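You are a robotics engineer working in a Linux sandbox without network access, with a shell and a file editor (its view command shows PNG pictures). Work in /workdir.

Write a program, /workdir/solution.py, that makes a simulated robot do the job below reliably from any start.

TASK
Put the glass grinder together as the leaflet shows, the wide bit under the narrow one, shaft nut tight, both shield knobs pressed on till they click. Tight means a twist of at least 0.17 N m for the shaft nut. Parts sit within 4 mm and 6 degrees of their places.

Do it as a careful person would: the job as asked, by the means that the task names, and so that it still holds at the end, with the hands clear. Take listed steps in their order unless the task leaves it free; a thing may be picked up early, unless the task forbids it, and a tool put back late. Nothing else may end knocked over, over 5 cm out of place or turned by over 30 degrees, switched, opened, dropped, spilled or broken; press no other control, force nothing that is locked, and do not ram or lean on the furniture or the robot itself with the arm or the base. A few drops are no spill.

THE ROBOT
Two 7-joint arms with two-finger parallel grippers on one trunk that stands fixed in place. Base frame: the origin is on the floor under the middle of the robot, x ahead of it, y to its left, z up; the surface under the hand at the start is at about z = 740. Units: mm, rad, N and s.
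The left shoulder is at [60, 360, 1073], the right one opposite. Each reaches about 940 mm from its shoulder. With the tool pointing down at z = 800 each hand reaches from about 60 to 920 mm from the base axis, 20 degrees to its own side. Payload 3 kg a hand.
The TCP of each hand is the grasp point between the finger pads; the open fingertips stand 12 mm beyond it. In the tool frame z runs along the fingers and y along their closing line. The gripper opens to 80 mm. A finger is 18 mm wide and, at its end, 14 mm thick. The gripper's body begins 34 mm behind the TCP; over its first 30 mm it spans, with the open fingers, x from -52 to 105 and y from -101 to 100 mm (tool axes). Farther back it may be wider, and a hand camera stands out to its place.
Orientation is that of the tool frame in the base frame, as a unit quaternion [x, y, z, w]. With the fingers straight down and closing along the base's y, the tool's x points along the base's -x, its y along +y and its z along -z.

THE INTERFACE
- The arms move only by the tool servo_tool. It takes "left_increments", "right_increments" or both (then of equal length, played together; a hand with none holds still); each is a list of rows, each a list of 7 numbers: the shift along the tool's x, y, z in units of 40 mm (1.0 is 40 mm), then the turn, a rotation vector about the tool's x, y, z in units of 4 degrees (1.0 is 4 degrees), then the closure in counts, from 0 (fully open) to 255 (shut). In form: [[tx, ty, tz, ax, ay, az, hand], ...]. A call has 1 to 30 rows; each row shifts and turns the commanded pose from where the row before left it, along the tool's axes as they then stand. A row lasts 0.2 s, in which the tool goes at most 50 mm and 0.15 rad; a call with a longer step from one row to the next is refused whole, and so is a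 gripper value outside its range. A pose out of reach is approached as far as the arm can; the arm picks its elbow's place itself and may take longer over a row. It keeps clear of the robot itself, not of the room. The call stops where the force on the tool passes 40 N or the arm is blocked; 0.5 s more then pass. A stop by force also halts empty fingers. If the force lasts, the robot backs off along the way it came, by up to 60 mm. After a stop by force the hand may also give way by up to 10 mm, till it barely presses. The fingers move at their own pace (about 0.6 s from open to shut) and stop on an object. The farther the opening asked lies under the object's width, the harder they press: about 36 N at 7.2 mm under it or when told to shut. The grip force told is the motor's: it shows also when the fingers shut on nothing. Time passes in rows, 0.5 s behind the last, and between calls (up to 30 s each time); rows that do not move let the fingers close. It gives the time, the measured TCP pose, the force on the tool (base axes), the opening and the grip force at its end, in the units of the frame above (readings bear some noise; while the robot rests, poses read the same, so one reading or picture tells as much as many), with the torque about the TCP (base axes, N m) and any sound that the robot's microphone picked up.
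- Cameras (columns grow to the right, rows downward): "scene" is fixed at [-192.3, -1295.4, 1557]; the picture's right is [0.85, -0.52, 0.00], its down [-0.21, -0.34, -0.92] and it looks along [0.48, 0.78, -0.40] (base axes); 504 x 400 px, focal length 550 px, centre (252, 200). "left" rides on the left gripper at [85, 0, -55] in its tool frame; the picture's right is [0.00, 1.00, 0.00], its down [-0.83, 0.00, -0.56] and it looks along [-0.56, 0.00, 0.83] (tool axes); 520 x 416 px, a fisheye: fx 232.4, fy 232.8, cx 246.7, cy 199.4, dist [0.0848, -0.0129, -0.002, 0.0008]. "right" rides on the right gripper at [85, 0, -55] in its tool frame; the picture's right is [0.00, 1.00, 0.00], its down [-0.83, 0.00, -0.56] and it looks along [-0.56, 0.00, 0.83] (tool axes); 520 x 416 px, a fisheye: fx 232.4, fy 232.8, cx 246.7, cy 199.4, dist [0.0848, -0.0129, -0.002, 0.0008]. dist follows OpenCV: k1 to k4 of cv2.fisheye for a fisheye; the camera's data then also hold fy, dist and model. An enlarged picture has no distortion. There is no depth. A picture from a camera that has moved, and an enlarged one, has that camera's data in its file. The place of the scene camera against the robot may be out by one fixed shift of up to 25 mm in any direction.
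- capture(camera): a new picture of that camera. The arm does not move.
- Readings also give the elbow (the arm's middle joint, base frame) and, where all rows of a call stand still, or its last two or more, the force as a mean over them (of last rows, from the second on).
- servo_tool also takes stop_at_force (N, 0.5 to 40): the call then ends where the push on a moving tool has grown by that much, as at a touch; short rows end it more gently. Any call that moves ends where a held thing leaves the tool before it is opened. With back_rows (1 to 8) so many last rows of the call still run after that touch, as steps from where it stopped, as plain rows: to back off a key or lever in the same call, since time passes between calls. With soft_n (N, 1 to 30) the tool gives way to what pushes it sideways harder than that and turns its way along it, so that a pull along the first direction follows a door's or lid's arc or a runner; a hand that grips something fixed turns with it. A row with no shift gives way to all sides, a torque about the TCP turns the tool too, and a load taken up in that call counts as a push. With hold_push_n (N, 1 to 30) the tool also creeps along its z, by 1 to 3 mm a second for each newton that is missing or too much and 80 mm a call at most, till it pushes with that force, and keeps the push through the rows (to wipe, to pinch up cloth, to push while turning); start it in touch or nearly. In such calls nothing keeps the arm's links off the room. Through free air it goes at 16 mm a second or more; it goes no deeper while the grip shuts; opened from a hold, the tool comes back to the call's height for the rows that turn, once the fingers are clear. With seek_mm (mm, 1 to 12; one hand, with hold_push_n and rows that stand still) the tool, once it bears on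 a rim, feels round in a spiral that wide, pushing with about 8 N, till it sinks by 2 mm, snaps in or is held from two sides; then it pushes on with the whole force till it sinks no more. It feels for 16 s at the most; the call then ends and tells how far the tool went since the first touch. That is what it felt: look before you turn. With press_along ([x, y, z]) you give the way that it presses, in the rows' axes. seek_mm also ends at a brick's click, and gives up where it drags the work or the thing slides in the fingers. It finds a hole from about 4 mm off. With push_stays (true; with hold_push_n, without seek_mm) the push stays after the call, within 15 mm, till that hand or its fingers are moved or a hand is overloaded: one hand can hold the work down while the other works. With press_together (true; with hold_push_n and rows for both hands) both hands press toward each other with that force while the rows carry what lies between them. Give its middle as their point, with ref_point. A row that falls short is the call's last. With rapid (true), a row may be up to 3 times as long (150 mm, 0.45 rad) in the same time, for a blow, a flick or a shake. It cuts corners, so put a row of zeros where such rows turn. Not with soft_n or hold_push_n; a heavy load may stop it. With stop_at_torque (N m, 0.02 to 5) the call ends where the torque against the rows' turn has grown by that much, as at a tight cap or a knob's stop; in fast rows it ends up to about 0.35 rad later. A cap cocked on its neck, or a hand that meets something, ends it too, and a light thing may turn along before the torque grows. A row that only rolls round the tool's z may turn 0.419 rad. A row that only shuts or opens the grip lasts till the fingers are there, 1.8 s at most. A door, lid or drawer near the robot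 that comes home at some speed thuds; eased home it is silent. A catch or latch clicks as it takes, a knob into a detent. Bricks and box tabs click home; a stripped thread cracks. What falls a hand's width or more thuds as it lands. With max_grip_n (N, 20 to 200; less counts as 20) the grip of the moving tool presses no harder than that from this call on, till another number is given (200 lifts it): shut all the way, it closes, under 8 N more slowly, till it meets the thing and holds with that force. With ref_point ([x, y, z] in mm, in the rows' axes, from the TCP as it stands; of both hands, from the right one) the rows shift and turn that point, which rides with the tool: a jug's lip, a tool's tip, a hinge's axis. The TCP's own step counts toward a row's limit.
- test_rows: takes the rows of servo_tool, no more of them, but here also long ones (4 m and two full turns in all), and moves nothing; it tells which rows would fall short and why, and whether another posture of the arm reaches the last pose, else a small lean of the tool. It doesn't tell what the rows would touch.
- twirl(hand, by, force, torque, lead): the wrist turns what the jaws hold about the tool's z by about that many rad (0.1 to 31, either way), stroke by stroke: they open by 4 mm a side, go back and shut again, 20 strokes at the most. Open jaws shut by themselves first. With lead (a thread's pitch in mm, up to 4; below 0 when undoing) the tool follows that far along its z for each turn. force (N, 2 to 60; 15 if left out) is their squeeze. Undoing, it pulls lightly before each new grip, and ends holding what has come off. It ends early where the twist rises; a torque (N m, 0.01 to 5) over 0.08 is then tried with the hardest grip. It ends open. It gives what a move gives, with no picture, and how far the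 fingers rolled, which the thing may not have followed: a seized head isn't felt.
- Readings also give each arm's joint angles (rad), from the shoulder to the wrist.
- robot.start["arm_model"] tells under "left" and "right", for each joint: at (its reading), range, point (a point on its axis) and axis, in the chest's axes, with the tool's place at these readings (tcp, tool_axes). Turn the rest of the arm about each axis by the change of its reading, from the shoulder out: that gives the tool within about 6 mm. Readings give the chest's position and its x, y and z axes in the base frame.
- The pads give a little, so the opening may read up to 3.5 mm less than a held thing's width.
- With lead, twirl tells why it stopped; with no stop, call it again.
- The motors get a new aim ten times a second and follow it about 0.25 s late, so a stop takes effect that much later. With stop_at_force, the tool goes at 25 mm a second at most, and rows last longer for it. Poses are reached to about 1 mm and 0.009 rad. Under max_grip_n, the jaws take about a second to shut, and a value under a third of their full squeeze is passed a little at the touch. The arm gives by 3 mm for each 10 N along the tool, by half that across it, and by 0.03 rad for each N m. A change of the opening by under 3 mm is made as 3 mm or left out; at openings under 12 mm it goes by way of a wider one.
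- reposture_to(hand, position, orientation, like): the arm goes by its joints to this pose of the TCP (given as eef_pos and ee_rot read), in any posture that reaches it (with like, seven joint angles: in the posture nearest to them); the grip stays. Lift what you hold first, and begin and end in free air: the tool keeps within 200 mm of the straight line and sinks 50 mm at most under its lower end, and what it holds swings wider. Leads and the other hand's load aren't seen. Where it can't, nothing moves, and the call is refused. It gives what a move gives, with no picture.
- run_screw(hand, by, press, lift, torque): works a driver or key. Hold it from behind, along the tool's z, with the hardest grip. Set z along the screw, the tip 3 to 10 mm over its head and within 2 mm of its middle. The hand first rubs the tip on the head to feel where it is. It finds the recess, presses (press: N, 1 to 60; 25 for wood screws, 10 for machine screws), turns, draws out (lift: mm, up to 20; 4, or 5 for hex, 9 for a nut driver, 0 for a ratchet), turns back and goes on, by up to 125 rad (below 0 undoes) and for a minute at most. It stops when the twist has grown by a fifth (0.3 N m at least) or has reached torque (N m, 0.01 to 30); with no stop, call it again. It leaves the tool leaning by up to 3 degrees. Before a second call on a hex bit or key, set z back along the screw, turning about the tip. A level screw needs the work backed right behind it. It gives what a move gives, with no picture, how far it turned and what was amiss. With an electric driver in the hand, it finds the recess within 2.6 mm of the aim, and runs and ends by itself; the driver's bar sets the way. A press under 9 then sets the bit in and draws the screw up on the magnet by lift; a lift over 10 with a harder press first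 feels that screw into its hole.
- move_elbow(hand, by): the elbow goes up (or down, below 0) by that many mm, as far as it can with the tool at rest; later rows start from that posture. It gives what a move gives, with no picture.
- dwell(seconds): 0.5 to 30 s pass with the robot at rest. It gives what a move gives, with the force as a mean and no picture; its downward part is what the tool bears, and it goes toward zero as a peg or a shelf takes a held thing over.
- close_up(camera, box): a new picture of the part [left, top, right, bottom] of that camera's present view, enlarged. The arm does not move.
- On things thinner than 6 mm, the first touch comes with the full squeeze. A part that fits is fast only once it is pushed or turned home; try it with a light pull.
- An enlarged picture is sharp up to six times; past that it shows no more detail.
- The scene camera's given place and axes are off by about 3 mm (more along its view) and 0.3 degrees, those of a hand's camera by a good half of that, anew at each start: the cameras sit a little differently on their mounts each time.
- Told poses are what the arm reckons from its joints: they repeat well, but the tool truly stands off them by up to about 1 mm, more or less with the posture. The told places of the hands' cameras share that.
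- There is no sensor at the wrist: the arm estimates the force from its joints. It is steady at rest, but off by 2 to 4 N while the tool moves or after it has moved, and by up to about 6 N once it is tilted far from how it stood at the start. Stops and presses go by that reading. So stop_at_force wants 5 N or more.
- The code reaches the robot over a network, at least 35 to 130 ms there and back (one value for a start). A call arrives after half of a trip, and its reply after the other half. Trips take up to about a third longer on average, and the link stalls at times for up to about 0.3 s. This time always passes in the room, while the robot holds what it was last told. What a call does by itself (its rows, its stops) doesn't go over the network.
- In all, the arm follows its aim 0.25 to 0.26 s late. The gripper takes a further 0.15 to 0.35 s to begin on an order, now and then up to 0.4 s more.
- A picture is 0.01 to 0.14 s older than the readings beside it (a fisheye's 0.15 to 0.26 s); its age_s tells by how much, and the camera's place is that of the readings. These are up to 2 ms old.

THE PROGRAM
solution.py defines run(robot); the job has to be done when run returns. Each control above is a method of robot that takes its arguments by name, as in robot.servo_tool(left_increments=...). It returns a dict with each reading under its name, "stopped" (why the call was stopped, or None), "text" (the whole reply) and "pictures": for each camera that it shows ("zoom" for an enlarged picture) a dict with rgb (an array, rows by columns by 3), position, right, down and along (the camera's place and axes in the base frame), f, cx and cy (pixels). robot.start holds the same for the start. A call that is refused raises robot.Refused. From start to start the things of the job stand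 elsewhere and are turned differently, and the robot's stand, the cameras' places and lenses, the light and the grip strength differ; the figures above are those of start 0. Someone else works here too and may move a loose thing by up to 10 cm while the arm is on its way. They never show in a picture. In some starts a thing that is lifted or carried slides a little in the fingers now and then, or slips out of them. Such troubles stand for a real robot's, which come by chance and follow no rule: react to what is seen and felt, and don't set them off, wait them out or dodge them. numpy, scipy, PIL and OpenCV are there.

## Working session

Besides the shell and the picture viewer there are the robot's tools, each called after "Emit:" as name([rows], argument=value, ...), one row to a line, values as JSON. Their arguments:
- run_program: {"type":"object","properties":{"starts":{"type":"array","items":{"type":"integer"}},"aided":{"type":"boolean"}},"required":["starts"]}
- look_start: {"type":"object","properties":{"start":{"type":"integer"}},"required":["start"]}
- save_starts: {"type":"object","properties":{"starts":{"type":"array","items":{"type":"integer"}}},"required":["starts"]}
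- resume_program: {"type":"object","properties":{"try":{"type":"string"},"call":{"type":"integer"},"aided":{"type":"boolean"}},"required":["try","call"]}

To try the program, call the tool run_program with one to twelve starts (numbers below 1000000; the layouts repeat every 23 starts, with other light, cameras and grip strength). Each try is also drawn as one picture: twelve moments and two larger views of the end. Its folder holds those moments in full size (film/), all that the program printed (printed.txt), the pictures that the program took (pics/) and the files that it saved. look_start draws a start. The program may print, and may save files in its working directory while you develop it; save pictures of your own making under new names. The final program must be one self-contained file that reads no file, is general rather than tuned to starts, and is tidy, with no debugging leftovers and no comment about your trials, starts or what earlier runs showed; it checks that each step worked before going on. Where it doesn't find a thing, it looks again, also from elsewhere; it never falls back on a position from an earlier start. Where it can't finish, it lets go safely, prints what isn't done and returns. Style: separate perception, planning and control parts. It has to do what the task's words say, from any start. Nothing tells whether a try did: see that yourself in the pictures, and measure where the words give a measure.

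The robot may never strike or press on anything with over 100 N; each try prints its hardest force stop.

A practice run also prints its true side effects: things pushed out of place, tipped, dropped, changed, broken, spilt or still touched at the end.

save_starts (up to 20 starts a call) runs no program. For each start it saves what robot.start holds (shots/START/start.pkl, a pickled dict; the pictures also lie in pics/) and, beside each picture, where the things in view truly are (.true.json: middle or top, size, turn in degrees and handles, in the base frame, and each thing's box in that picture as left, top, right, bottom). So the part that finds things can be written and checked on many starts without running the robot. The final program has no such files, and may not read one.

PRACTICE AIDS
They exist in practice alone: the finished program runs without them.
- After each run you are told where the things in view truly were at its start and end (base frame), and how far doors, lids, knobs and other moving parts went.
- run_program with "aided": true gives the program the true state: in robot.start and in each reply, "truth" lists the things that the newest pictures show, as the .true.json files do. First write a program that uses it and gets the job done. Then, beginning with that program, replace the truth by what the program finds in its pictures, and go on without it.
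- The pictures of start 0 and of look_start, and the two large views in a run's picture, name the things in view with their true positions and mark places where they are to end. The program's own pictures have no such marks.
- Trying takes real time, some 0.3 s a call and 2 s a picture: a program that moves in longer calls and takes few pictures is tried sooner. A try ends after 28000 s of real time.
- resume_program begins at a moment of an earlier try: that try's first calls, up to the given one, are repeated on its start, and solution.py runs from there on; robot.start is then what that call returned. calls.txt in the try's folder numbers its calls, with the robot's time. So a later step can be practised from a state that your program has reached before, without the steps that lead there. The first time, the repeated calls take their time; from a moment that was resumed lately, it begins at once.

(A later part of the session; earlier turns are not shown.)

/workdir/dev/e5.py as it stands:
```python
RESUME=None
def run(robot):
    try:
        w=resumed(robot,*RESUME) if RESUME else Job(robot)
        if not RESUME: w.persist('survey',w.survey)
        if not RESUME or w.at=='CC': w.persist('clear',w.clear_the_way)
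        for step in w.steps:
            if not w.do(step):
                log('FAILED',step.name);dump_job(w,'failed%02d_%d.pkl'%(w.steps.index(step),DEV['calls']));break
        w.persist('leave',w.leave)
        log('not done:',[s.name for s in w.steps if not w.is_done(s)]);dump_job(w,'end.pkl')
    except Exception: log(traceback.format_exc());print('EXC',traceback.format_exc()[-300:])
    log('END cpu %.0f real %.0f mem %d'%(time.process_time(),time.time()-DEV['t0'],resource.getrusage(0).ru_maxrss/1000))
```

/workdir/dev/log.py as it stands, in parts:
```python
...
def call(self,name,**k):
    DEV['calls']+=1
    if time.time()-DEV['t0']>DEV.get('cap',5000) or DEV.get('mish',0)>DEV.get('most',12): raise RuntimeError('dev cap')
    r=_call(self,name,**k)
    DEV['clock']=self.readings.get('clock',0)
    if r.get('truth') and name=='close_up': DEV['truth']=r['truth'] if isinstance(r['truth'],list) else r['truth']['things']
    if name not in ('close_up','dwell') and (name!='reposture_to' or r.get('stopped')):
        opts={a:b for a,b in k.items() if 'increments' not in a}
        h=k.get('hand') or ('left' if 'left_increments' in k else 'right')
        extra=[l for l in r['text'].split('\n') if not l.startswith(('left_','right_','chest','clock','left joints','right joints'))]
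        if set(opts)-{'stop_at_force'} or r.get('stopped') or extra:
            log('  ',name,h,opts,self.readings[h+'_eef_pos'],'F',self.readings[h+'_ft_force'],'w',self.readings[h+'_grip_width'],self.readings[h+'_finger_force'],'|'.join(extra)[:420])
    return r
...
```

```bash
cd /workdir/dev; ./mk.sh log.py e5.py; nproc; free -m; cat lg.sh last.sh res.sh e6.py
```

```text
2964 /workdir/solution.py
2
               total        used        free      shared  buff/cache   available
Mem:            3984         404        3393          13         442        3580
Swap:              0           0           0
#!/bin/sh
# lg.sh run from-pattern [to-pattern]
sed -n "/${2:-survey done}/,${3:+/$3/}${3:-\$}p" /workdir/runs/$1/log.txt 2>/dev/null >/tmp/lg.txt || true
if [ -n "$3" ]; then sed -n "/$2/,/$3/p" /workdir/runs/$1/log.txt > /tmp/lg.txt; fi
grep -v '   grip' /tmp/lg.txt | sed "s/'press_along': \[[^]]*\]//; s/servo_tool//; s/tr(yaw [^)]*)//; s/; the commanded pose.*//; s/the force on the tool changed by as much as was asked/force/; s/stopped in row \([0-9]*\) ([a-z]* hand)/stop \1/; s/the [a-z]* tool went since the first touch/went/; s/it sank and bears again, or is held from two sides/sank/; s/{'stop_at_force': \([0-9.]*\)}/f\1/; s/'hold_push_n'/push/; s/ 0\.[01]s$//; s/   */ /g; s/\[ /[/g" | cut -c1-${W:-250}
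#!/bin/sh
# last.sh [size cols]: log of the newest run, montage of its pictures
cd /workdir/dev; R=$(ls ../runs | tail -1); echo $R; cut -c1-${W:-330} ../runs/$R/log.txt
[ -n "$1" ] && ./sh.sh $R ${2:-4} $1 $(ls ../runs/$R/v*.pkl | sed 's/.*v0*\([0-9][0-9]*\).pkl/\1/' | sed -n '1p;$p')
true
#!/bin/sh
# usage: res.sh run stateprefix  -> builds solution.py that resumes there, prints call number
cd /workdir/dev
f=$(basename $(ls ../runs/$1/state$2_*.pkl | head -1))
sed "s|^RESUME=None|RESUME=('/workdir/runs/$1','$f')|" ${3:-e5.py} > /tmp/e_res.py
./mk.sh log.py /tmp/e_res.py; echo $f
RESUME=None
def run(robot):
    try:
        w=resumed(robot,*RESUME);arm=w.arms[0]
        spot=find_free_spot(w.arms,Space(w.obstacles()));log(spot)
        arm.set_opening(30)
        for lean in (0,-10,-20,-32,-45,15,0):
            t=tool_pose(spot+Z*22,0,lean) if lean>=0 else tool_pose(spot+Z*22,-180,lean)
            w.go(arm,moved(t,Z*30));arm.aim(t)
            arm.feel(moved(t,-Z*15),6,1.0);z0=arm.pose[2,3]-TABLE
            arm.press(6,[arm.pose]*8);z1=arm.pose[2,3]-TABLE;f=arm.reading('ft_force')
            log('TOUCH',lean,'z %.1f %.1f box %.1f'%(z0,z1,12*math.cos(math.radians(lean))+9*abs(math.sin(math.radians(lean)))),f,tl(arm.pose))
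            arm.servo(straight(arm.pose,moved(arm.pose,Z*40),10))
        th=max(w.scene.of_kind(GRID),key=lambda t:t.centre[0])
        r=best_drag(w.arms,th,Space(w.obstacles(th)));log(th.centre,tl(r.pick.tool),tl(r.drag.tool))
        try: w.drag(th,r.pick,r.drag)
        except Loss: pass
        arm.views(carry(th.pose,GRID.shape.corners));log(desc(GRID,th.pose))
    except Exception: log(traceback.format_exc())
```

Emit:
run_program(starts=[0,4,10,12,17,21], aided=true)

```text
start 0: the program ran to its end; ended at 1908 s after 1179 calls; force stops 0; side effects: none; picture: runs/038_start0/film.png
truly, at the start (base frame, mm): grinder housing middle [665.0, 190.0, 815.0], turned -1.0 degrees; water tray middle [564.0, 450.0, 755.0], turned 41.0 degrees; work grid middle [765.0, 392.0, 748.0], turned 8.0 degrees; work grid middle [780.0, 605.0, 748.0], turned -29.0 degrees; shaft seal middle [400.0, 170.0, 744.0], turned -33.0 degrees; wide grinding bit middle [585.0, -269.0, 752.0], turned 155.0 degrees; narrow grinding bit middle [544.0, -246.0, 750.0], turned 91.0 degrees; wick sponge middle [805.0, -13.0, 761.0], turned -162.0 degrees; filler block middle [744.0, -119.0, 752.0], turned 79.0 degrees; straight fence middle [700.0, 13.0, 759.0], turned -161.0 degrees; wide splash guard middle [856.0, -191.0, 794.0], turned 3.0 degrees; narrow splash guard middle [850.0, -101.0, 794.0], turned 3.0 degrees; shield post middle [673.0, -129.0, 818.0], turned -91.0 degrees; narrow splash guard middle [853.0, -146.0, 794.0], turned 3.0 degrees; shield post middle [672.0, -184.0, 818.0], turned -91.0 degrees; eye shield middle [563.0, 656.0, 750.0], turned -177.0 degrees
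truly, at the end (base frame, mm): grinder housing middle [665.0, 190.0, 815.0], turned -1.0 degrees; water tray middle [665.0, 185.0, 825.0], turned -1.0 degrees; work grid middle [765.0, 392.0, 748.0], turned 8.0 degrees; work grid middle [780.0, 605.0, 748.0], turned -29.0 degrees; shaft seal middle [665.0, 185.0, 845.0], turned -23.0 degrees; wide grinding bit middle [585.0, -269.0, 752.0], turned 155.0 degrees; narrow grinding bit middle [544.0, -246.0, 750.0], turned 91.0 degrees; wick sponge middle [805.0, -13.0, 761.0], turned -162.0 degrees; filler block middle [744.0, -119.0, 752.0], turned 79.0 degrees; straight fence middle [700.0, 13.0, 759.0], turned -161.0 degrees; wide splash guard middle [856.0, -191.0, 794.0], turned 3.0 degrees; narrow splash guard middle [850.0, -101.0, 794.0], turned 3.0 degrees; shield post middle [673.0, -129.0, 818.0], turned -91.0 degrees; narrow splash guard middle [853.0, -146.0, 794.0], turned 3.0 degrees; shield post middle [672.0, -184.0, 818.0], turned -91.0 degrees; eye shield middle [563.0, 656.0, 750.0], turned -177.0 degrees
shaft seal: the shaft seal is not in the fingers
shaft seal: the shaft seal is nowhere to be seen
shaft seal: the shaft seal is nowhere to be seen
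shaft seal: the shaft seal is nowhere to be seen
shaft seal: the shaft seal is nowhere to be seen
EXC ile "solution.py", line 2843, in call
    if time.time()-DEV['t0']>DEV.get('cap',5000) or DEV.get('mish',0)>DEV.get('most',12): raise RuntimeError('dev cap')
                                                                                          ^^^^^^^^^^^^^^^^^^^^^^^^^^^^^
RuntimeError: dev cap

start 4: the program ran to its end; ended at 1839 s after 1064 calls; force stops 1, the hardest at 41 N; side effects: none; picture: runs/038_start4/film.png
truly, at the start (base frame, mm): grinder housing middle [703.0, 196.0, 815.0], turned -94.0 degrees; water tray middle [537.0, 439.0, 755.0], turned 95.0 degrees; work grid middle [714.0, 426.0, 748.0], turned 15.0 degrees; work grid middle [887.0, 536.0, 748.0], turned 22.0 degrees; shaft seal middle [465.0, 71.0, 744.0], turned -35.0 degrees; wide grinding bit middle [765.0, -15.0, 752.0], turned -8.0 degrees; narrow grinding bit middle [665.0, -87.0, 764.0], turned -158.0 degrees; wick sponge middle [527.0, 115.0, 761.0], turned -41.0 degrees; filler block middle [471.0, -175.0, 752.0], turned 131.0 degrees; straight fence middle [682.0, -254.0, 752.0], turned 3.0 degrees; wide splash guard middle [841.0, -214.0, 794.0], turned 4.0 degrees; narrow splash guard middle [835.0, -124.0, 794.0], turned 4.0 degrees; shield post middle [686.0, -128.0, 818.0], turned -89.0 degrees; narrow splash guard middle [838.0, -169.0, 794.0], turned 4.0 degrees; shield post middle [687.0, -183.0, 818.0], turned -89.0 degrees; eye shield middle [558.0, 656.0, 750.0], turned -28.0 degrees
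truly, at the end (base frame, mm): grinder housing middle [703.0, 195.0, 815.0], turned -94.0 degrees; water tray middle [698.0, 195.0, 825.0], turned 86.0 degrees; work grid middle [701.0, 240.0, 842.0], turned 86.0 degrees; work grid middle [695.0, 150.0, 842.0], turned -94.0 degrees; shaft seal middle [699.0, 196.0, 830.0], turned -14.0 degrees; wide grinding bit middle [698.0, 196.0, 846.0], turned -49.0 degrees; narrow grinding bit middle [699.0, 196.0, 868.0], turned -130.0 degrees; wick sponge middle [720.0, 194.0, 835.0], turned 86.0 degrees; filler block middle [675.0, 196.0, 826.0], turned 86.0 degrees; straight fence middle [646.0, 199.0, 843.0], turned 86.0 degrees; wide splash guard middle [786.0, 189.0, 852.0], turned -94.0 degrees; narrow splash guard middle [755.0, 297.0, 852.0], turned -4.0 degrees; shield post middle [705.0, 302.0, 874.0], turned -50.0 degrees; narrow splash guard middle [740.0, 85.0, 852.0], turned -4.0 degrees; shield post middle [691.0, 89.0, 874.0], turned -141.0 degrees; eye shield middle [377.0, -7.0, 750.0], turned 67.0 degrees
shaft seal: the left arm did not get through: out of reach
eye shield: the eye shield is not in the fingers
eye shield: the left arm finds no way
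eye shield: the left arm finds no way
eye shield: the eye shield does not go into its seat
eye shield: the eye shield does not go into its seat
eye shield: the eye shield does not go into its seat
eye shield: the eye shield met something on its way down
eye shield: the eye shield met something on its way down
eye shield: the left arm did not get through: out of reach

start 10: the program ran to its end; ended at 1669 s after 998 calls; force stops 0; side effects: none; picture: runs/038_start10/film.png
truly, at the start (base frame, mm): grinder housing middle [676.0, 89.0, 815.0], turned -176.0 degrees; water tray middle [539.0, 293.0, 755.0], turned -177.0 degrees; work grid middle [755.0, 390.0, 748.0], turned 10.0 degrees; work grid middle [940.0, 475.0, 748.0], turned -149.0 degrees; shaft seal middle [615.0, -133.0, 758.0], turned -162.0 degrees; wide grinding bit middle [561.0, -318.0, 752.0], turned 8.0 degrees; narrow grinding bit middle [463.0, -37.0, 750.0], turned -44.0 degrees; wick sponge middle [528.0, -49.0, 761.0], turned -171.0 degrees; filler block middle [473.0, 127.0, 752.0], turned -6.0 degrees; straight fence middle [476.0, -144.0, 752.0], turned 48.0 degrees; wide splash guard middle [853.0, -244.0, 794.0], turned 6.0 degrees; narrow splash guard middle [844.0, -154.0, 794.0], turned 6.0 degrees; shield post middle [686.0, -205.0, 818.0], turned -90.0 degrees; narrow splash guard middle [849.0, -199.0, 794.0], turned 6.0 degrees; shield post middle [686.0, -260.0, 818.0], turned -90.0 degrees; eye shield middle [556.0, 556.0, 750.0], turned 128.0 degrees
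truly, at the end (base frame, mm): grinder housing middle [677.0, 89.0, 815.0], turned -176.0 degrees; water tray middle [676.0, 94.0, 825.0], turned -176.0 degrees; work grid middle [721.0, 97.0, 842.0], turned 4.0 degrees; work grid middle [631.0, 90.0, 842.0], turned -175.0 degrees; shaft seal middle [677.0, 93.0, 830.0], turned -152.0 degrees; wide grinding bit middle [677.0, 93.0, 846.0], turned -154.0 degrees; narrow grinding bit middle [676.0, 93.0, 868.0], turned -27.0 degrees; wick sponge middle [678.0, 72.0, 835.0], turned -175.0 degrees; filler block middle [674.0, 116.0, 826.0], turned -175.0 degrees; straight fence middle [673.0, 146.0, 843.0], turned 5.0 degrees; wide splash guard middle [684.0, 1.0, 852.0], turned 4.0 degrees; narrow splash guard middle [783.0, 52.0, 852.0], turned 94.0 degrees; shield post middle [783.0, 101.0, 874.0], turned -89.0 degrees; narrow splash guard middle [577.0, 35.0, 853.0], turned 95.0 degrees; shield post middle [570.0, 85.0, 874.0], turned -37.0 degrees; eye shield middle [388.0, -41.0, 750.0], turned -178.0 degrees
eye shield: the eye shield does not go into its seat
eye shield: the eye shield does not go into its seat
eye shield: the eye shield does not go into its seat
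eye shield: the eye shield met something on its way down
eye shield: the eye shield met something on its way down
eye shield: the eye shield does not come to lie as needed
eye shield: the eye shield does not come to lie as needed
eye shield: the eye shield does not come to lie as needed
eye shield: the eye shield does not come to lie as needed

start 12: the program ran to its end; ended at 1880 s after 1056 calls; force stops 0; side effects: none; picture: runs/038_start12/film.png
truly, at the start (base frame, mm): grinder housing middle [680.0, 299.0, 815.0], turned -3.0 degrees; water tray middle [520.0, 545.0, 755.0], turned 14.0 degrees; work grid middle [708.0, 499.0, 748.0], turned -13.0 degrees; work grid middle [901.0, 581.0, 748.0], turned -153.0 degrees; shaft seal middle [604.0, -12.0, 758.0], turned 84.0 degrees; wide grinding bit middle [728.0, 87.0, 752.0], turned -19.0 degrees; narrow grinding bit middle [522.0, 263.0, 750.0], turned -8.0 degrees; wick sponge middle [508.0, -92.0, 761.0], turned -127.0 degrees; filler block middle [653.0, -156.0, 752.0], turned 170.0 degrees; straight fence middle [878.0, -154.0, 752.0], turned 18.0 degrees; wide splash guard middle [822.0, -85.0, 794.0], turned 6.0 degrees; narrow splash guard middle [812.0, 5.0, 794.0], turned 6.0 degrees; shield post middle [675.0, -30.0, 818.0], turned -90.0 degrees; narrow splash guard middle [817.0, -40.0, 794.0], turned 6.0 degrees; shield post middle [675.0, -85.0, 818.0], turned -90.0 degrees; eye shield middle [597.0, 756.0, 750.0], turned 164.0 degrees
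truly, at the end (base frame, mm): grinder housing middle [680.0, 298.0, 815.0], turned -3.0 degrees; water tray middle [681.0, 293.0, 825.0], turned -3.0 degrees; work grid middle [636.0, 294.0, 842.0], turned 177.0 degrees; work grid middle [726.0, 290.0, 842.0], turned -2.0 degrees; shaft seal middle [680.0, 294.0, 830.0], turned 108.0 degrees; wide grinding bit middle [680.0, 294.0, 846.0], turned -115.0 degrees; narrow grinding bit middle [680.0, 294.0, 868.0], turned 7.0 degrees; wick sponge middle [682.0, 315.0, 835.0], turned -3.0 degrees; filler block middle [679.0, 270.0, 826.0], turned 177.0 degrees; straight fence middle [679.0, 240.0, 843.0], turned -3.0 degrees; wide splash guard middle [673.0, 375.0, 852.0], turned 177.0 degrees; narrow splash guard middle [812.0, 5.0, 794.0], turned 6.0 degrees; shield post middle [675.0, -30.0, 818.0], turned -90.0 degrees; narrow splash guard middle [817.0, -40.0, 794.0], turned 6.0 degrees; shield post middle [675.0, -85.0, 818.0], turned -90.0 degrees; eye shield middle [597.0, 756.0, 750.0], turned 164.0 degrees
wick sponge: the wick sponge is not in the fingers
wick sponge: the wick sponge is not in its seat
wick sponge: the wick sponge is not in the fingers
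work grid: the work grid is not in the fingers
work grid: the work grid is not in the fingers
work grid: the work grid is not in the fingers
wide guard: the wide guard does not go into its seat
wide guard: the wide guard does not go into its seat
wide guard: the wide guard does not go into its seat
wide guard: the wide guard does not go into its seat
wide guard: the wide guard does not go into its seat
wide guard: the wide guard does not go into its seat
wide guard: the wide guard is not in its seat
EXC ile "solution.py", line 2843, in call
    if time.time()-DEV['t0']>DEV.get('cap',5000) or DEV.get('mish',0)>DEV.get('most',12): raise RuntimeError('dev cap')
                                                                                          ^^^^^^^^^^^^^^^^^^^^^^^^^^^^^
RuntimeError: dev cap

start 17: the program ran to its end; ended at 1919 s after 1253 calls; force stops 1, the hardest at 40 N; side effects: none; picture: runs/038_start17/film.png
truly, at the start (base frame, mm): grinder housing middle [679.0, 234.0, 815.0], turned 159.0 degrees; water tray middle [555.0, 496.0, 755.0], turned 173.0 degrees; work grid middle [762.0, 470.0, 748.0], turned -6.0 degrees; work grid middle [902.0, 635.0, 748.0], turned -176.0 degrees; shaft seal middle [625.0, -316.0, 744.0], turned 41.0 degrees; wide grinding bit middle [486.0, -201.0, 752.0], turned -168.0 degrees; narrow grinding bit middle [624.0, -229.0, 750.0], turned -26.0 degrees; wick sponge middle [737.0, 27.0, 761.0], turned -9.0 degrees; filler block middle [531.0, 11.0, 766.0], turned 37.0 degrees; straight fence middle [492.0, 138.0, 752.0], turned 72.0 degrees; wide splash guard middle [842.0, -196.0, 794.0], turned -14.0 degrees; narrow splash guard middle [863.0, -108.0, 794.0], turned -14.0 degrees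; shield post middle [675.0, -130.0, 818.0], turned -90.0 degrees; narrow splash guard middle [852.0, -152.0, 794.0], turned -14.0 degrees; shield post middle [675.0, -185.0, 818.0], turned -90.0 degrees; eye shield middle [606.0, 648.0, 750.0], turned -174.0 degrees
truly, at the end (base frame, mm): grinder housing middle [679.0, 234.0, 815.0], turned 159.0 degrees; water tray middle [681.0, 239.0, 825.0], turned 159.0 degrees; work grid middle [762.0, 470.0, 748.0], turned -6.0 degrees; work grid middle [902.0, 635.0, 748.0], turned -176.0 degrees; shaft seal middle [681.0, 238.0, 890.0], turned 122.0 degrees; wide grinding bit middle [486.0, -201.0, 752.0], turned -168.0 degrees; narrow grinding bit middle [624.0, -229.0, 750.0], turned -26.0 degrees; wick sponge middle [737.0, 27.0, 761.0], turned -9.0 degrees; filler block middle [531.0, 11.0, 766.0], turned 37.0 degrees; straight fence middle [492.0, 138.0, 752.0], turned 72.0 degrees; wide splash guard middle [842.0, -196.0, 794.0], turned -14.0 degrees; narrow splash guard middle [863.0, -108.0, 794.0], turned -14.0 degrees; shield post middle [675.0, -130.0, 818.0], turned -90.0 degrees; narrow splash guard middle [852.0, -152.0, 794.0], turned -14.0 degrees; shield post middle [675.0, -185.0, 818.0], turned -90.0 degrees; eye shield middle [606.0, 648.0, 750.0], turned -174.0 degrees
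shaft seal: the shaft seal is not where it was
shaft seal: the shaft seal is not in the fingers
shaft seal: the shaft seal is nowhere to be seen
shaft seal: the shaft seal is nowhere to be seen
shaft seal: the shaft seal is nowhere to be seen
EXC ile "solution.py", line 2843, in call
    if time.time()-DEV['t0']>DEV.get('cap',5000) or DEV.get('mish',0)>DEV.get('most',12): raise RuntimeError('dev cap')
                                                                                          ^^^^^^^^^^^^^^^^^^^^^^^^^^^^^
RuntimeError: dev cap

start 21: the program ran to its end; ended at 1956 s after 1220 calls; force stops 1, the hardest at 40 N; side effects: none; picture: runs/038_start21/film.png
truly, at the start (base frame, mm): grinder housing middle [662.0, 184.0, 815.0], turned -20.0 degrees; water tray middle [428.0, 454.0, 755.0], turned -120.0 degrees; work grid middle [697.0, 466.0, 748.0], turned 1.0 degrees; work grid middle [892.0, 602.0, 748.0], turned -171.0 degrees; shaft seal middle [728.0, -74.0, 744.0], turned 173.0 degrees; wide grinding bit middle [483.0, -111.0, 752.0], turned 33.0 degrees; narrow grinding bit middle [485.0, 70.0, 750.0], turned -98.0 degrees; wick sponge middle [874.0, -240.0, 761.0], turned -128.0 degrees; filler block middle [508.0, -42.0, 752.0], turned -85.0 degrees; straight fence middle [604.0, -86.0, 766.0], turned 80.0 degrees; wide splash guard middle [846.0, -159.0, 794.0], turned -27.0 degrees; narrow splash guard middle [887.0, -78.0, 794.0], turned -27.0 degrees; shield post middle [675.0, -130.0, 818.0], turned -90.0 degrees; narrow splash guard middle [866.0, -118.0, 794.0], turned -27.0 degrees; shield post middle [675.0, -185.0, 818.0], turned -90.0 degrees; eye shield middle [649.0, 660.0, 750.0], turned 15.0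 degrees
truly, at the end (base frame, mm): grinder housing middle [661.0, 184.0, 815.0], turned -20.0 degrees; water tray middle [660.0, 179.0, 825.0], turned 160.0 degrees; work grid middle [617.0, 195.0, 842.0], turned 160.0 degrees; work grid middle [702.0, 163.0, 842.0], turned -20.0 degrees; shaft seal middle [660.0, 179.0, 830.0], turned -132.0 degrees; wide grinding bit middle [660.0, 179.0, 846.0], turned 73.0 degrees; narrow grinding bit middle [660.0, 179.0, 868.0], turned -70.0 degrees; wick sponge middle [668.0, 200.0, 835.0], turned 160.0 degrees; filler block middle [652.0, 158.0, 826.0], turned -21.0 degrees; straight fence middle [641.0, 130.0, 843.0], turned 159.0 degrees; wide splash guard middle [689.0, 261.0, 852.0], turned -20.0 degrees; narrow splash guard middle [776.0, 191.0, 852.0], turned 70.0 degrees; shield post middle [560.0, 215.0, 874.0], turned -22.0 degrees; narrow splash guard middle [577.0, 263.0, 852.0], turned 70.0 degrees; shield post middle [763.0, 142.0, 874.0], turned -71.0 degrees; eye shield middle [665.0, 177.0, 941.0], turned -19.0 degrees
wick sponge: the wick sponge has slipped
eye shield: the left arm finds no way
eye shield: the left arm finds no way
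eye shield: the left arm finds no way
eye shield: the left arm finds no way
eye shield: the eye shield is not where it was
eye shield: the left arm finds no way
eye shield: the eye shield is not in its seat
EXC ile "solution.py", line 2843, in call
    if time.time()-DEV['t0']>DEV.get('cap',5000) or DEV.get('mish',0)>DEV.get('most',12): raise RuntimeError('dev cap')
                                                                                          ^^^^^^^^^^^^^^^^^^^^^^^^^^^^^
RuntimeError: dev cap
```

```bash
cd /workdir/dev; ls ../runs | tail -8; W=230 ./lg.sh 038_start0 "===== shaft seal" | head -70
```

```text
s22
s3
s4
s5
s6
s7
s8
s9
[66 c251 t422] ===== shaft seal state01_251.pkl cpu 57 real 369
[66 c251 t422] route shaft seal [400. 170. 744.] ('1.5', 'left', '[400. 170. 753.] yaw 157 lean 0', 'direct [665. 184. 864.] yaw 179 lean 0') 0.4s
[67 c256 t430] near shaft seal [400.3 169.4 744.5] yaw 7.4 tilt 0.3 err [0.3 -0.6 0.5] d [0.3 -1. 0.6 0. 0.1 -0. ] s 0.88 [66]
[68 c265 t441] held shaft seal d(tool) [0.5 0. -0.3 0.1 -0.8 0. ] err [0.3 -0.7 0.9] s 0.78 [67]
[68 c265 t441] route shaft seal [400. 169. 791.] ('0.0', 'left', '[400. 170. 800.] yaw 158 lean 0', 'direct [664. 184. 864.] yaw 179 lean 1')
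[69 c268 t446] assembly d [0.3 0.5 1. -0.2 0.1 -0.1] err [0.2 -0.4 1. ] s 0.65 [68]
[70 c269 t446] held shaft seal d(tool) [0.2 0. -0.2 0.1 0.2 -0. ] err [0.7 -0.2 1.2] s 0.72 [69]
[71 c273 t450] held shaft seal d(tool) [0.2 -0. -0.1 -0.1 0.3 0. ] err [0.7 -0.4 1.1] s 0.76 [70]
[71 c273 t450] assembly d [-0. -0. -0. 0. -0. 0.] err [0.2 -0.4 1. ] s 0.58 [68, 70]
[71 c282 t460] left f7.0 [664.1, 184.5, 905.4] F [-1.2, 0.9, 0.4] w 18.0 32.3 stop 3: force
[71 c282 t460] lowered, left 41.7
[71 c283 t469] left {push: 28, , 'seek_mm': 3} [666.6, 185.0, 856.1] F [-1.3, -0.7, 1.5] w 21.2 35.5 went: [2.8, 0.6, -49.3]|stop 2: sank
[72 c287 t473] SEATED [0.2 15.7 0.9] s 0.75 TRUE off [0. -0. 16.] tilt 3 [71]
[72 c287 t473] regrip ('left', '[664. 183. 842.] yaw -136 lean 45') 5.3s
[73 c293 t488] near shaft seal [665.1 184.5 845.9] yaw -0.9 tilt 0.2 err [0.1 -0.5 0.9] d [-0. -0.1 0.2 -0. 0. -0. ] s 0.77 [72]
[73 c299 t501] MISHAP the shaft seal is not in the fingers
[75 c306 t514] examine shaft seal [683.5 184.6 826.7] yaw 74.8 tilt 90.0 err [18.5 -0.4 -18.3] score 0.16 0.4s
[83 c337 t565] examine shaft seal [662.1 168.2 826.3] yaw 107.1 tilt 90.0 err [-2.9 -16.8 -18.7] score 0.00 0.3s
[85 c343 t573] examine shaft seal [688.5 185.6 824.9] yaw 79.4 tilt 90.0 err [23.5 0.6 -20.1] score 0.03 0.2s
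[85 c343 t573] NOT FOUND shaft seal
[105 c414 t680] examine shaft seal [664. 156.9 824.8] yaw 0.5 tilt 90.0 err [-1. -28.1 -20.2] score 0.10 0.3s
[107 c420 t688] examine shaft seal [661.6 217.5 826. ] yaw 0.1 tilt 90.0 err [-3.4 32.5 -19. ] score 0.07 0.2s
[109 c426 t696] examine shaft seal [763. 294.9 822.9] yaw 159.5 tilt 90.0 err [98. 109.9 -22.1] score 0.07 0.4s
[111 c432 t707] examine shaft seal [675.9 165.3 828. ] yaw 95.6 tilt 90.0 err [10.9 -19.7 -17. ] score 0.12 0.3s
[111 c432 t707] NOT FOUND shaft seal
[117 c451 t731] NO PATH nopath451.pkl right [750. -100. 1085.]
[117 c451 t731] MISHAP the right arm finds no way
[126 c484 t787] NO PATH nopath484.pkl left [750. 130. 1085.]
[126 c484 t787] MISHAP the left arm finds no way
[129 c497 t816] examine shaft seal [668.9 162.9 819.9] yaw -4.0 tilt 0.1 err [3.9 -22.1 -25.1] score 0.08 0.6s
[131 c506 t832] examine shaft seal [671.2 204.5 819.3] yaw -21.3 tilt 0.1 err [6.2 19.5 -25.7] score 0.08 0.3s
[133 c512 t842] examine shaft seal [749.5 75.7 752.2] yaw 78.5 tilt 90.0 err [84.5 -109.3 -92.8] score 0.04 0.3s
[135 c520 t855] examine shaft seal [663.2 158.9 827.2] yaw -1.6 tilt 89.8 err [-1.8 -26.1 -17.8] score 0.09 0.3s
[135 c520 t855] NOT FOUND shaft seal
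[135 c520 t855] MISHAP the shaft seal is nowhere to be seen
[137 c527 t867] examine shaft seal [658.6 187.8 818.8] yaw -27.8 tilt 0.1 err [-6.4 2.8 -26.2] score 0.00 0.4s
[145 c560 t922] examine shaft seal [664.2 157.2 824.5] yaw 2.4 tilt 89.9 err [-0.8 -27.8 -20.5] score 0.10 0.3s
[147 c567 t933] examine shaft seal [681.8 191.4 827.7] yaw 84.1 tilt 90.0 err [16.8 6.4 -17.3] score 0.10 0.2s
[147 c567 t933] NOT FOUND shaft seal
[167 c638 t1037] examine shaft seal [664.2 156.9 825.1] yaw -0.0 tilt 90.0 err [-0.8 -28.1 -19.9] score 0.10 0.3s
[169 c644 t1046] examine shaft seal [665. 213.1 827.9] yaw 12.6 tilt 90.0 err [0. 28.1 -17.1] score 0.06 0.2s
[171 c651 t1057] examine shaft seal [776.2 287. 822.3] yaw -0.9 tilt 90.0 err [111.2 102. -22.7] score 0.13 0.4s
[173 c657 t1065] examine shaft seal [761.8 286.2 752.7] yaw -2.0 tilt 90.0 err [96.8 101.2 -92.3] score 0.08 0.2s
[173 c657 t1065] NOT FOUND shaft seal
[179 c677 t1092] NO PATH nopath677.pkl right [750. -100. 1085.]
[179 c677 t1092] MISHAP the right arm finds no way
[188 c708 t1145] NO PATH nopath708.pkl left [750. 130. 1085.]
[188 c708 t1145] MISHAP the left arm finds no way
[191 c722 t1175] examine shaft seal [658. 156.2 826.1] yaw 104.0 tilt 90.0 err [-7. -28.8 -18.9] score 0.07 0.5s
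[193 c729 t1185] examine shaft seal [669.5 210.8 825.9] yaw 0.9 tilt 89.9 err [4.5 25.8 -19.1] score 0.09 0.3s
[195 c735 t1193] examine shaft seal [666.2 211.4 826.4] yaw 0.2 tilt 90.0 err [1.2 26.4 -18.6] score 0.11 0.2s
[197 c741 t1203] examine shaft seal [750.1 84.7 751.9] yaw 0.5 tilt 89.9 err [85.1 -100.3 -93.1] score 0.06 0.2s
[197 c741 t1203] NOT FOUND shaft seal
[197 c741 t1203] MISHAP the shaft seal is nowhere to be seen
[199 c748 t1214] examine shaft seal [683.7 185.2 827.5] yaw 76.1 tilt 90.0 err [18.7 0.2 -17.5] score 0.13 0.3s
[207 c778 t1264] examine shaft seal [661.5 167.5 826.9] yaw 100.7 tilt 89.9 err [-3.5 -17.5 -18.1] score 0.00 0.3s
[209 c784 t1273] examine shaft seal [689.2 186.9 825.6] yaw 75.0 tilt 90.0 err [24.2 1.9 -19.4] score 0.04 0.2s
[209 c784 t1273] NOT FOUND shaft seal
[229 c852 t1372] examine shaft seal [663.1 165.2 826. ] yaw 109.1 tilt 90.0 err [-1.9 -19.8 -19. ] score 0.14 0.2s
[231 c858 t1381] examine shaft seal [764.2 297.1 752. ] yaw 0.8 tilt 90.0 err [99.2 112.1 -93. ] score 0.08 0.4s
[233 c864 t1390] examine shaft seal [669.7 215. 825.8] yaw 8.3 tilt 90.0 err [4.7 30. -19.2] score 0.08 0.2s
[235 c870 t1398] examine shaft seal [683.2 167.1 826.4] yaw 128.7 tilt 90.0 err [18.2 -17.9 -18.6] score 0.07 0.2s
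[235 c870 t1398] NOT FOUND shaft seal
[241 c889 t1425] NO PATH nopath889.pkl right [750. -100. 1085.]
[241 c889 t1425] MISHAP the right arm finds no way
[250 c921 t1479] NO PATH nopath921.pkl left [750. 130. 1085.]
[250 c921 t1479] MISHAP the left arm finds no way
[253 c932 t1506] examine shaft seal [666.4 210.9 826.7] yaw 1.0 tilt 90.0 err [1.4 25.9 -18.3] score 0.11 0.3s
[255 c941 t1524] examine shaft seal [665.5 157.6 826.8] yaw 178.0 tilt 90.0 err [0.5 -27.4 -18.2] score 0.09 0.7s
[257 c949 t1540] examine shaft seal [670.5 207.6 817.2] yaw -2.5 tilt 0.1 err [5.5 22.6 -27.8] score 0.08 0.3s
```

```bash
cd /workdir/dev; W=230 ./lg.sh 038_start17 "===== shaft seal" | head -60
```

```text
[65 c246 t388] ===== shaft seal state01_246.pkl cpu 29 real 325
[65 c246 t388] route shaft seal [625. -316. 744.] ('3.8', 'right', '[625. -316. 755.] yaw 13 lean 0', 'rest [380. -70. 755.] yaw 60 lean 0') 0.7s
[65 c247 t392] left {} [419.6, 481.0, 1099.9] F [1.6, -0.5, -0.4] w 12.8 0.0 stops so far: 1, the hardest at 40 N
[65 c248 t395] right {} [624.8, -316.1, 803.7] F [-1.9, -2.1, -1.8] w 60.0 0.0 stops so far: 1, the hardest at 40 N
[65 c249 t396] right {} [624.8, -316.3, 803.9] F [-1.6, -2.1, -1.9] w 33.0 0.0 stops so far: 1, the hardest at 40 N
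[66 c251 t397] near shaft seal [624.8 -316. 744.4] yaw -2.3 tilt 0.2 err [-0.2 0. 0.4] d [-0.1 -0.2 0.6 -0. -0.1 0.1] s 0.86 [65]
[66 c252 t399] right {} [625.1, -316.0, 781.3] F [0.1, -0.2, -1.1] w 33.0 0.1 stops so far: 1, the hardest at 40 N
[66 c253 t401] right f7.0 [624.2, -316.0, 754.8] F [1.4, 1.1, -0.6] w 33.0 0.1 stops so far: 1, the hardest at 40 N
[66 c254 t402] right {} [625.0, -315.8, 754.9] F [0.6, 0.8, -1.8] w 33.0 0.0 stops so far: 1, the hardest at 40 N
[66 c256 t404] right {} [625.0, -315.8, 754.9] F [0.6, 0.9, -1.8] w 22.6 1.7 stops so far: 1, the hardest at 40 N
[66 c257 t406] right f15.0 [624.7, -315.9, 777.3] F [0.6, 0.4, -2.6] w 22.6 1.9 stops so far: 1, the hardest at 40 N
[66 c258 t407] right {} [624.8, -315.9, 802.6] F [-0.2, -1.3, -2.7] w 22.6 1.6 stops so far: 1, the hardest at 40 N
[67 c260 t408] held shaft seal d(tool) [1. -0. -0.6 0.1 -0.3 0. ] err [-1. -0.1 1.2] s 0.74 [66]
[67 c260 t408] route shaft seal [624. -316. 792.] ('2.6', 'right', '[625. -316. 802.] yaw 13 lean 0', 'rest [380. -69. 754.] yaw 60 lean 0')
[67 c261 t412] right {} [379.7, -69.1, 814.2] F [1.5, -2.1, -1.9] w 22.4 1.5 stops so far: 1, the hardest at 40 N
[67 c262 t413] right {} [380.7, -70.1, 788.6] F [-1.3, -1.1, -0.5] w 22.4 1.5 stops so far: 1, the hardest at 40 N
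[68 c264 t414] held shaft seal d(tool) [0.5 0. -0.4 -0. 0.4 0. ] err [-1. -1.3 1. ] s 0.77 [67]
[68 c265 t416] right {} [380.9, -68.6, 761.8] F [0.1, -1.8, -2.8] w 22.4 1.5 stops so far: 1, the hardest at 40 N
[68 c267 t418] right {} [381.0, -68.7, 761.9] F [0.2, -1.9, -2.9] w 22.4 1.1 stops so far: 1, the hardest at 40 N
[68 c269 t420] right {} [379.9, -68.6, 762.2] F [-1.1, -0.3, -2.2] w 22.4 1.0 stops so far: 1, the hardest at 40 N
[68 c271 t422] right {} [380.9, -68.7, 762.4] F [1.1, 0.7, -2.6] w 22.4 1.2 stops so far: 1, the hardest at 40 N
[68 c272 t424] right f7.0 [381.1, -68.2, 752.3] F [-1.7, -1.4, 0.3] w 22.3 0.3 stops so far: 1, the hardest at 40 N|stop 7: force
[68 c272 t424] lowered, left -1.5
[68 c273 t425] right {} [381.1, -68.2, 752.3] F [-1.7, -1.3, 0.2] w 33.2 0.0 stops so far: 1, the hardest at 40 N
[68 c274 t427] right {} [381.0, -68.2, 802.4] F [-0.8, -0.9, -2.7] w 33.2 0.1 stops so far: 1, the hardest at 40 N
[68 c275 t429] right {} [385.8, -59.9, 863.0] F [1.2, -2.5, -3.4] w 33.2 0.0 stops so far: 1, the hardest at 40 N
[69 c278 t434] right {} [432.1, -112.5, 842.8] F [-0.3, 0.1, -1.7] w 33.2 0.0 stops so far: 1, the hardest at 40 N
[70 c281 t437] examine shaft seal [380.9 -67.6 743.8] yaw 0.9 tilt 0.1 err [-0.1 0.4 -0.2] score 0.80 0.3s
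[70 c281 t437] route shaft seal [381. -68. 744.] ('1.4', 'left', '[381. -68. 755.] yaw -74 lean 0', 'direct [681. 240. 866.] yaw -21 lean 0') 0.3s
[70 c282 t443] right {} [421.1, -480.9, 1098.4] F [-2.1, 0.9, -2.1] w 33.2 0.1 stops so far: 1, the hardest at 40 N
[70 c283 t447] left {} [379.9, -67.2, 804.1] F [1.5, 1.4, 2.4] w 12.8 0.0 stops so far: 1, the hardest at 40 N
[70 c285 t449] left {} [380.2, -66.9, 803.7] F [2.1, 0.7, 0.1] w 32.8 0.0 stops so far: 1, the hardest at 40 N
[71 c287 t450] near shaft seal [380.6 -67. 743.7] yaw 0.9 tilt 0.1 err [-70.4 15. -0.3] d [-0.3 0.6 -0.1 0. 0. 0. ] s 0.03 [70]
[71 c287 t450] MISHAP the shaft seal is not where it was
[71 c288 t453] left f30 [379.6, -67.1, 843.6] F [1.0, 0.8, -0.2] w 32.8 0.1 stops so far: 1, the hardest at 40 N
[71 c289 t454] left {} [374.0, -35.4, 863.1] F [-0.4, 0.4, 0.2] w 32.8 0.0 stops so far: 1, the hardest at 40 N
[72 c292 t459] left {} [349.5, -80.6, 862.6] F [2.3, 1.7, 0.5] w 32.8 0.1 stops so far: 1, the hardest at 40 N
[73 c294 t460] examine shaft seal [369.1 -87.2 752.7] yaw 20.7 tilt 90.0 err [-81.9 -5.2 8.7] score 0.01 0.2s
[73 c295 t465] left {} [420.5, 481.1, 1097.7] F [-1.9, -0.6, 1.6] w 32.8 0.1 stops so far: 1, the hardest at 40 N
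[73 c298 t471] right {} [467.0, -100.1, 1084.9] F [-1.7, -3.4, -1.3] w 33.2 0.1 stops so far: 1, the hardest at 40 N
[74 c302 t476] right {} [424.1, -80.8, 849.7] F [-1.4, 0.6, -0.8] w 33.2 0.1 stops so far: 1, the hardest at 40 N
[75 c305 t481] right {} [454.4, -108.3, 849.9] F [0.3, 0.0, -1.1] w 33.2 0.0 stops so far: 1, the hardest at 40 N
[76 c307 t482] examine shaft seal [451.6 -81.9 743.8] yaw 1.4 tilt 0.2 err [0.6 0.1 -0.2] score 0.86 0.2s
[76 c307 t482] route shaft seal [452. -82. 744.] ('1.4', 'left', '[452. -82. 755.] yaw -74 lean 0', 'direct [681. 240. 866.] yaw -36 lean 0') 0.3s
[76 c308 t486] right {} [421.3, -480.9, 1099.6] F [-1.5, -1.2, -1.8] w 33.2 0.1 stops so far: 1, the hardest at 40 N
[76 c309 t490] left {} [451.5, -82.4, 805.4] F [0.9, 1.4, 1.8] w 32.8 0.1 stops so far: 1, the hardest at 40 N
[76 c311 t493] left {} [451.4, -82.6, 805.1] F [1.1, 0.7, 0.2] w 32.8 0.0 stops so far: 1, the hardest at 40 N
[77 c313 t494] near shaft seal [452.2 -81.9 744.5] yaw 1.4 tilt 0.1 err [1.2 0.1 0.5] d [0.6 0. 0.7 -0.2 -0. -0.1] s 0.89 [76]
[77 c314 t495] left {} [452.0, -81.6, 780.6] F [0.6, 1.9, 1.5] w 32.8 0.1 stops so far: 1, the hardest at 40 N
[77 c315 t497] left f7.0 [452.7, -81.6, 755.6] F [1.7, 2.0, 1.1] w 32.8 0.1 stops so far: 1, the hardest at 40 N
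[77 c316 t498] left {} [451.4, -82.2, 755.7] F [1.0, -0.6, 1.3] w 32.8 0.1 stops so far: 1, the hardest at 40 N
[77 c318 t500] left {} [452.6, -81.8, 755.8] F [0.1, -0.2, -0.9] w 32.8 0.0 stops so far: 1, the hardest at 40 N
[77 c320 t502] left {} [452.3, -82.0, 754.4] F [2.6, 1.2, 2.4] w 32.8 0.0 stops so far: 1, the hardest at 40 N
[77 c322 t504] left {} [451.6, -81.7, 755.5] F [1.3, 0.3, 1.0] w 32.8 0.0 stops so far: 1, the hardest at 40 N
[77 c323 t505] left {} [451.6, -81.8, 755.5] F [1.3, 0.4, 0.9] w 22.1 1.2 stops so far: 1, the hardest at 40 N
[77 c324 t507] left f15.0 [451.5, -82.0, 777.8] F [2.7, 4.7, -0.8] w 22.1 0.7 stops so far: 1, the hardest at 40 N
[77 c325 t508] left {} [451.0, -81.6, 802.3] F [0.4, 2.6, -0.4] w 22.1 1.0 stops so far: 1, the hardest at 40 N
[78 c327 t509] held shaft seal d(tool) [0.9 0. -0.4 0.1 -0.1 -0. ] err [0.7 1.3 1.6] s 0.69 [77]
[78 c327 t509] route shaft seal [451. -81. 792.] ('0.0', 'left', '[451. -82. 802.] yaw -74 lean 0', 'direct [682. 239. 865.] yaw -36 lean 0')
[78 c328 t513] left {} [681.4, 239.2, 937.9] F [1.9, 1.0, -0.6] w 22.1 1.1 stops so far: 1, the hardest at 40 N
```

```bash
cd /workdir/dev; python3 - <<'E'
import re
s=open('log.py').read()
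s=s.replace("'left joints','right joints'))]","'left joints','right joints','stops so far'))]")
open('log.py','w').write(s)
s=open('lg.sh').read()
s=s.replace("grep -v '   grip' /tmp/lg.txt |","grep -v '   grip' /tmp/lg.txt | sed 's/stops so far: [0-9]*, the hardest at [0-9]* N|*//' | grep -Ev \"servo_tool (left|right) \\{('stop_at_force': [0-9.]*)?\\} .* w [0-9.]* [0-9.]* *$\" |")
open('lg.sh','w').write(s)
E
ls -la --time-style=full-iso ../runs/038_start0/log.txt ../runs/038_start0/start.pkl ../runs/038_start21/log.txt; for r in 0 4 10 12 17 21; do tail -1 ../runs/038_start$r/log.txt; done; W=230 ./lg.sh 038_start17 "c327" | head -20;  W=230 ./lg.sh 038_start17 "survey done" "===== shaft seal"; for r in 4 17 21; do grep -m1 -B2 "stops so far" ../runs/038_start$r/log.txt | cut -c1-400; done
```

```text
-rw-r--r-- 1 agent agent  16673 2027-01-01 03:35:17.648625587 +0000 ../runs/038_start0/log.txt
-rw-r--r-- 1 agent agent   6432 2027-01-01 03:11:50.887585558 +0000 ../runs/038_start0/start.pkl
-rw-r--r-- 1 agent agent 101728 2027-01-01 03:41:32.708639296 +0000 ../runs/038_start21/log.txt
[321 c1180 t1908] END cpu 92 real 1407 mem 218
[192 c1064 t1839] END cpu 95 real 1926 mem 221
[193 c998 t1669] END cpu 99 real 1800 mem 217
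[220 c1057 t1880] END cpu 82 real 2220 mem 229
[342 c1254 t1919] END cpu 66 real 1395 mem 212
[252 c1221 t1956] END cpu 81 real 1782 mem 250
[78 c327 t509] held shaft seal d(tool) [0.9 0. -0.4 0.1 -0.1 -0. ] err [0.7 1.3 1.6] s 0.69 [77]
[78 c327 t509] route shaft seal [451. -81. 792.] ('0.0', 'left', '[451. -82. 802.] yaw -74 lean 0', 'direct [682. 239. 865.] yaw -36 lean 0')
[79 c330 t514] assembly d [-0. -0.4 0.9 -0.1 0.2 -0. ] err [4.3 9.9 0.9] s 0.17 [78]
[79 c331 t516] MISHAP the shaft seal is not in the fingers
[81 c338 t527] examine shaft seal [686.3 261.1 818.1] yaw -16.6 tilt 0.0 err [5.3 23.1 -71.9] score 0.09 0.4s
[91 c374 t586] examine shaft seal [632.1 172.7 826.5] yaw 155.3 tilt 89.9 err [-48.9 -65.3 -63.5] score 0.12 0.4s
[93 c381 t595] examine shaft seal [728.7 304.7 823.1] yaw 153.5 tilt 90.0 err [47.7 66.7 -66.9] score 0.08 0.3s
[95 c387 t604] examine shaft seal [669.9 210.6 826.5] yaw 147.4 tilt 89.9 err [-11.1 -27.4 -63.5] score 0.08 0.2s
[97 c396 t620] examine shaft seal [581.6 174.8 750.6] yaw 161.1 tilt 90.0 err [-99.4 -63.2 -139.4] score 0.09 0.4s
[97 c396 t620] NOT FOUND shaft seal
[117 c465 t720] examine shaft seal [624.6 174.1 821.7] yaw 155.5 tilt 89.9 err [-56.4 -63.9 -68.3] score 0.12 0.4s
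[119 c472 t730] examine shaft seal [739.4 302.7 821.3] yaw 158.7 tilt 89.9 err [58.4 64.7 -68.7] score 0.07 0.4s
[121 c479 t744] examine shaft seal [584.9 166.5 752.1] yaw 167.3 tilt 90.1 err [-96.1 -71.5 -137.9] score 0.07 0.3s
[123 c485 t755] examine shaft seal [670.5 166.3 826.3] yaw 156.4 tilt 90.0 err [-10.5 -71.7 -63.7] score 0.08 0.3s
[123 c485 t755] NOT FOUND shaft seal
[129 c505 t781] NO PATH nopath505.pkl right [750. -100. 1085.]
[129 c505 t781] MISHAP the right arm finds no way
[138 c536 t833] NO PATH nopath536.pkl left [750. 130. 1085.]
[138 c536 t833] MISHAP the left arm finds no way
[141 c547 t853] examine shaft seal [734.5 443.2 756.9] yaw 84.1 tilt 90.1 err [53.5 205.2 -133.1] score 0.13 0.3s
[59 c204 t319] survey done cpu 15 real 242
[59 c204 t319] ===== clear
[59 c204 t319] ===== water tray state00_204.pkl cpu 27 real 256
[59 c204 t319] route water tray [555. 496. 757.] ('0.7', 'left', '[507. 428. 761.] yaw -7 lean 0', 'direct [617. 185. 830.] yaw -21 lean 0') 1.8s
[60 c209 t340] near water tray [555.4 497.1 756.1] yaw 173.1 tilt 0.2 err [0.4 1.1 1.1] d [0.2 0.6 -0.4 0. -0.1 0. ] s 0.83 [59]
[61 c223 t356] held water tray d(tool) [-0.4 0.1 0.9 0.5 -0.4 0. ] err [-0.5 0.8 0.8] s 0.60 [60]
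[61 c223 t356] route water tray [554. 497. 802.] ('0.1', 'left', '[506. 428. 807.] yaw -7 lean 0', 'direct [617. 185. 831.] yaw -21 lean 1')
[62 c227 t362] assembly d [0.5 0.5 0.5 0.1 -0.1 0.1] err [4.2 10.2 0.5] s 0.42 [61]
[63 c228 t362] held water tray d(tool) [-0.2 0.2 0.4 -0.1 0.1 -0.1] err [0.6 1.1 1. ] s 0.57 [62]
[64 c232 t369] held water tray d(tool) [-0. -0.1 0.1 -0.1 0. -0. ] err [0.8 0.6 0.5] s 0.62 [63]
[64 c232 t369] assembly d [0. 0. 0.1 -0.1 0. -0.1] err [4.2 10.2 0.6] s 0.30 [61, 63]
[64 c241 t378] left f7.0 [615.9, 185.8, 836.7] F [1.3, 1.7, -0.2] w 2.7 28.1 stop 6: force
[64 c241 t378] lowered, left 6.1
[64 c242 t384] left {push: 12.0, , 'seek_mm': 3} [618.2, 185.2, 836.7] F [2.0, 1.3, 0.0] w 2.7 27.4 went: [2.1, -0.7, 0.0]|stop 2: the force on the tool passed its limit at 40 N (the readings are from after the stop)
[65 c246 t388] SEATED [0.3 0.7 0.3] s 0.80 TRUE off [4. 10. 0.] tilt 0 [64]
[65 c246 t388] ===== shaft seal state01_246.pkl cpu 29 real 325
[188 c1029 t1763]    refit shield post [701.9 289.5 867.7] yaw -93.2 tilt 0.6 err [ -3.1 -12.5  -6.3] tr(yaw -52.0 tilt 0) d [0. 0. 0. 0. 0. 0.] s 0.00 [185, 187]
[188 c1029 t1763]    refit shield post [690.6  85.1 868.2] yaw -93.2 tilt 0.6 err [-0.4 -3.9 -5.8] tr(yaw -141.0 tilt 0) d [0. 0. 0. 0. 0. 0.] s 0.00 [185, 187]
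[188 c1036 t1771]    servo_tool left {} [697.6, 174.5, 957.3] F [-0.1, 0.4, 3.7] w 11.5 44.0 stops so far: 1, the hardest at 41 N|stopped in row 1 (left hand): the force on the tool passed its limit at 41 N (the readings are from after the stop); the commanded pose is now the measured one
[64 c241 t378]    servo_tool left {'stop_at_force': 7.0} [615.9, 185.8, 836.7] F [1.3, 1.7, -0.2] w 2.7 28.1 stopped in row 6 (left hand): the force on the tool changed by as much as was asked; the commanded pose now lies on the row's line, as far along as the tool got
[64 c241 t378]    lowered, left 6.1
[64 c242 t384]    servo_tool left {'hold_push_n': 12.0, 'press_along': [-0.00421082125023766, -0.011417649825383007, 0.999925950386759], 'seek_mm': 3} [618.2, 185.2, 836.7] F [2.0, 1.3, 0.0] w 2.7 27.4 the left tool went since the first touch: [2.1, -0.7, 0.0]|stops so far: 1, the hardest at 40 N|stopped in row 2 (left hand): the force on the tool passed its limit at 40 N (the readings are from af
[78 c316 t482]    servo_tool left {'stop_at_force': 7.0} [659.7, 178.9, 903.6] F [2.5, -1.6, 0.1] w 22.1 37.0 stopped in row 3 (left hand): the force on the tool changed by as much as was asked; the commanded pose now lies on the row's line, as far along as the tool got
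[78 c316 t482]    lowered, left 38.7
[78 c317 t487]    servo_tool left {'hold_push_n': 28, 'press_along': [-0.015514816649900658, -0.016115390197638746, 0.9997497610217757], 'seek_mm': 3} [659.5, 178.8, 855.7] F [0.8, -0.8, 2.1] w 22.4 37.2 the left tool went since the first touch: [-0.3, 0.0, -48.0]|stops so far: 1, the hardest at 40 N|stopped in row 2 (left hand): the force on the tool passed its limit at 40 N (the readings are fro
```

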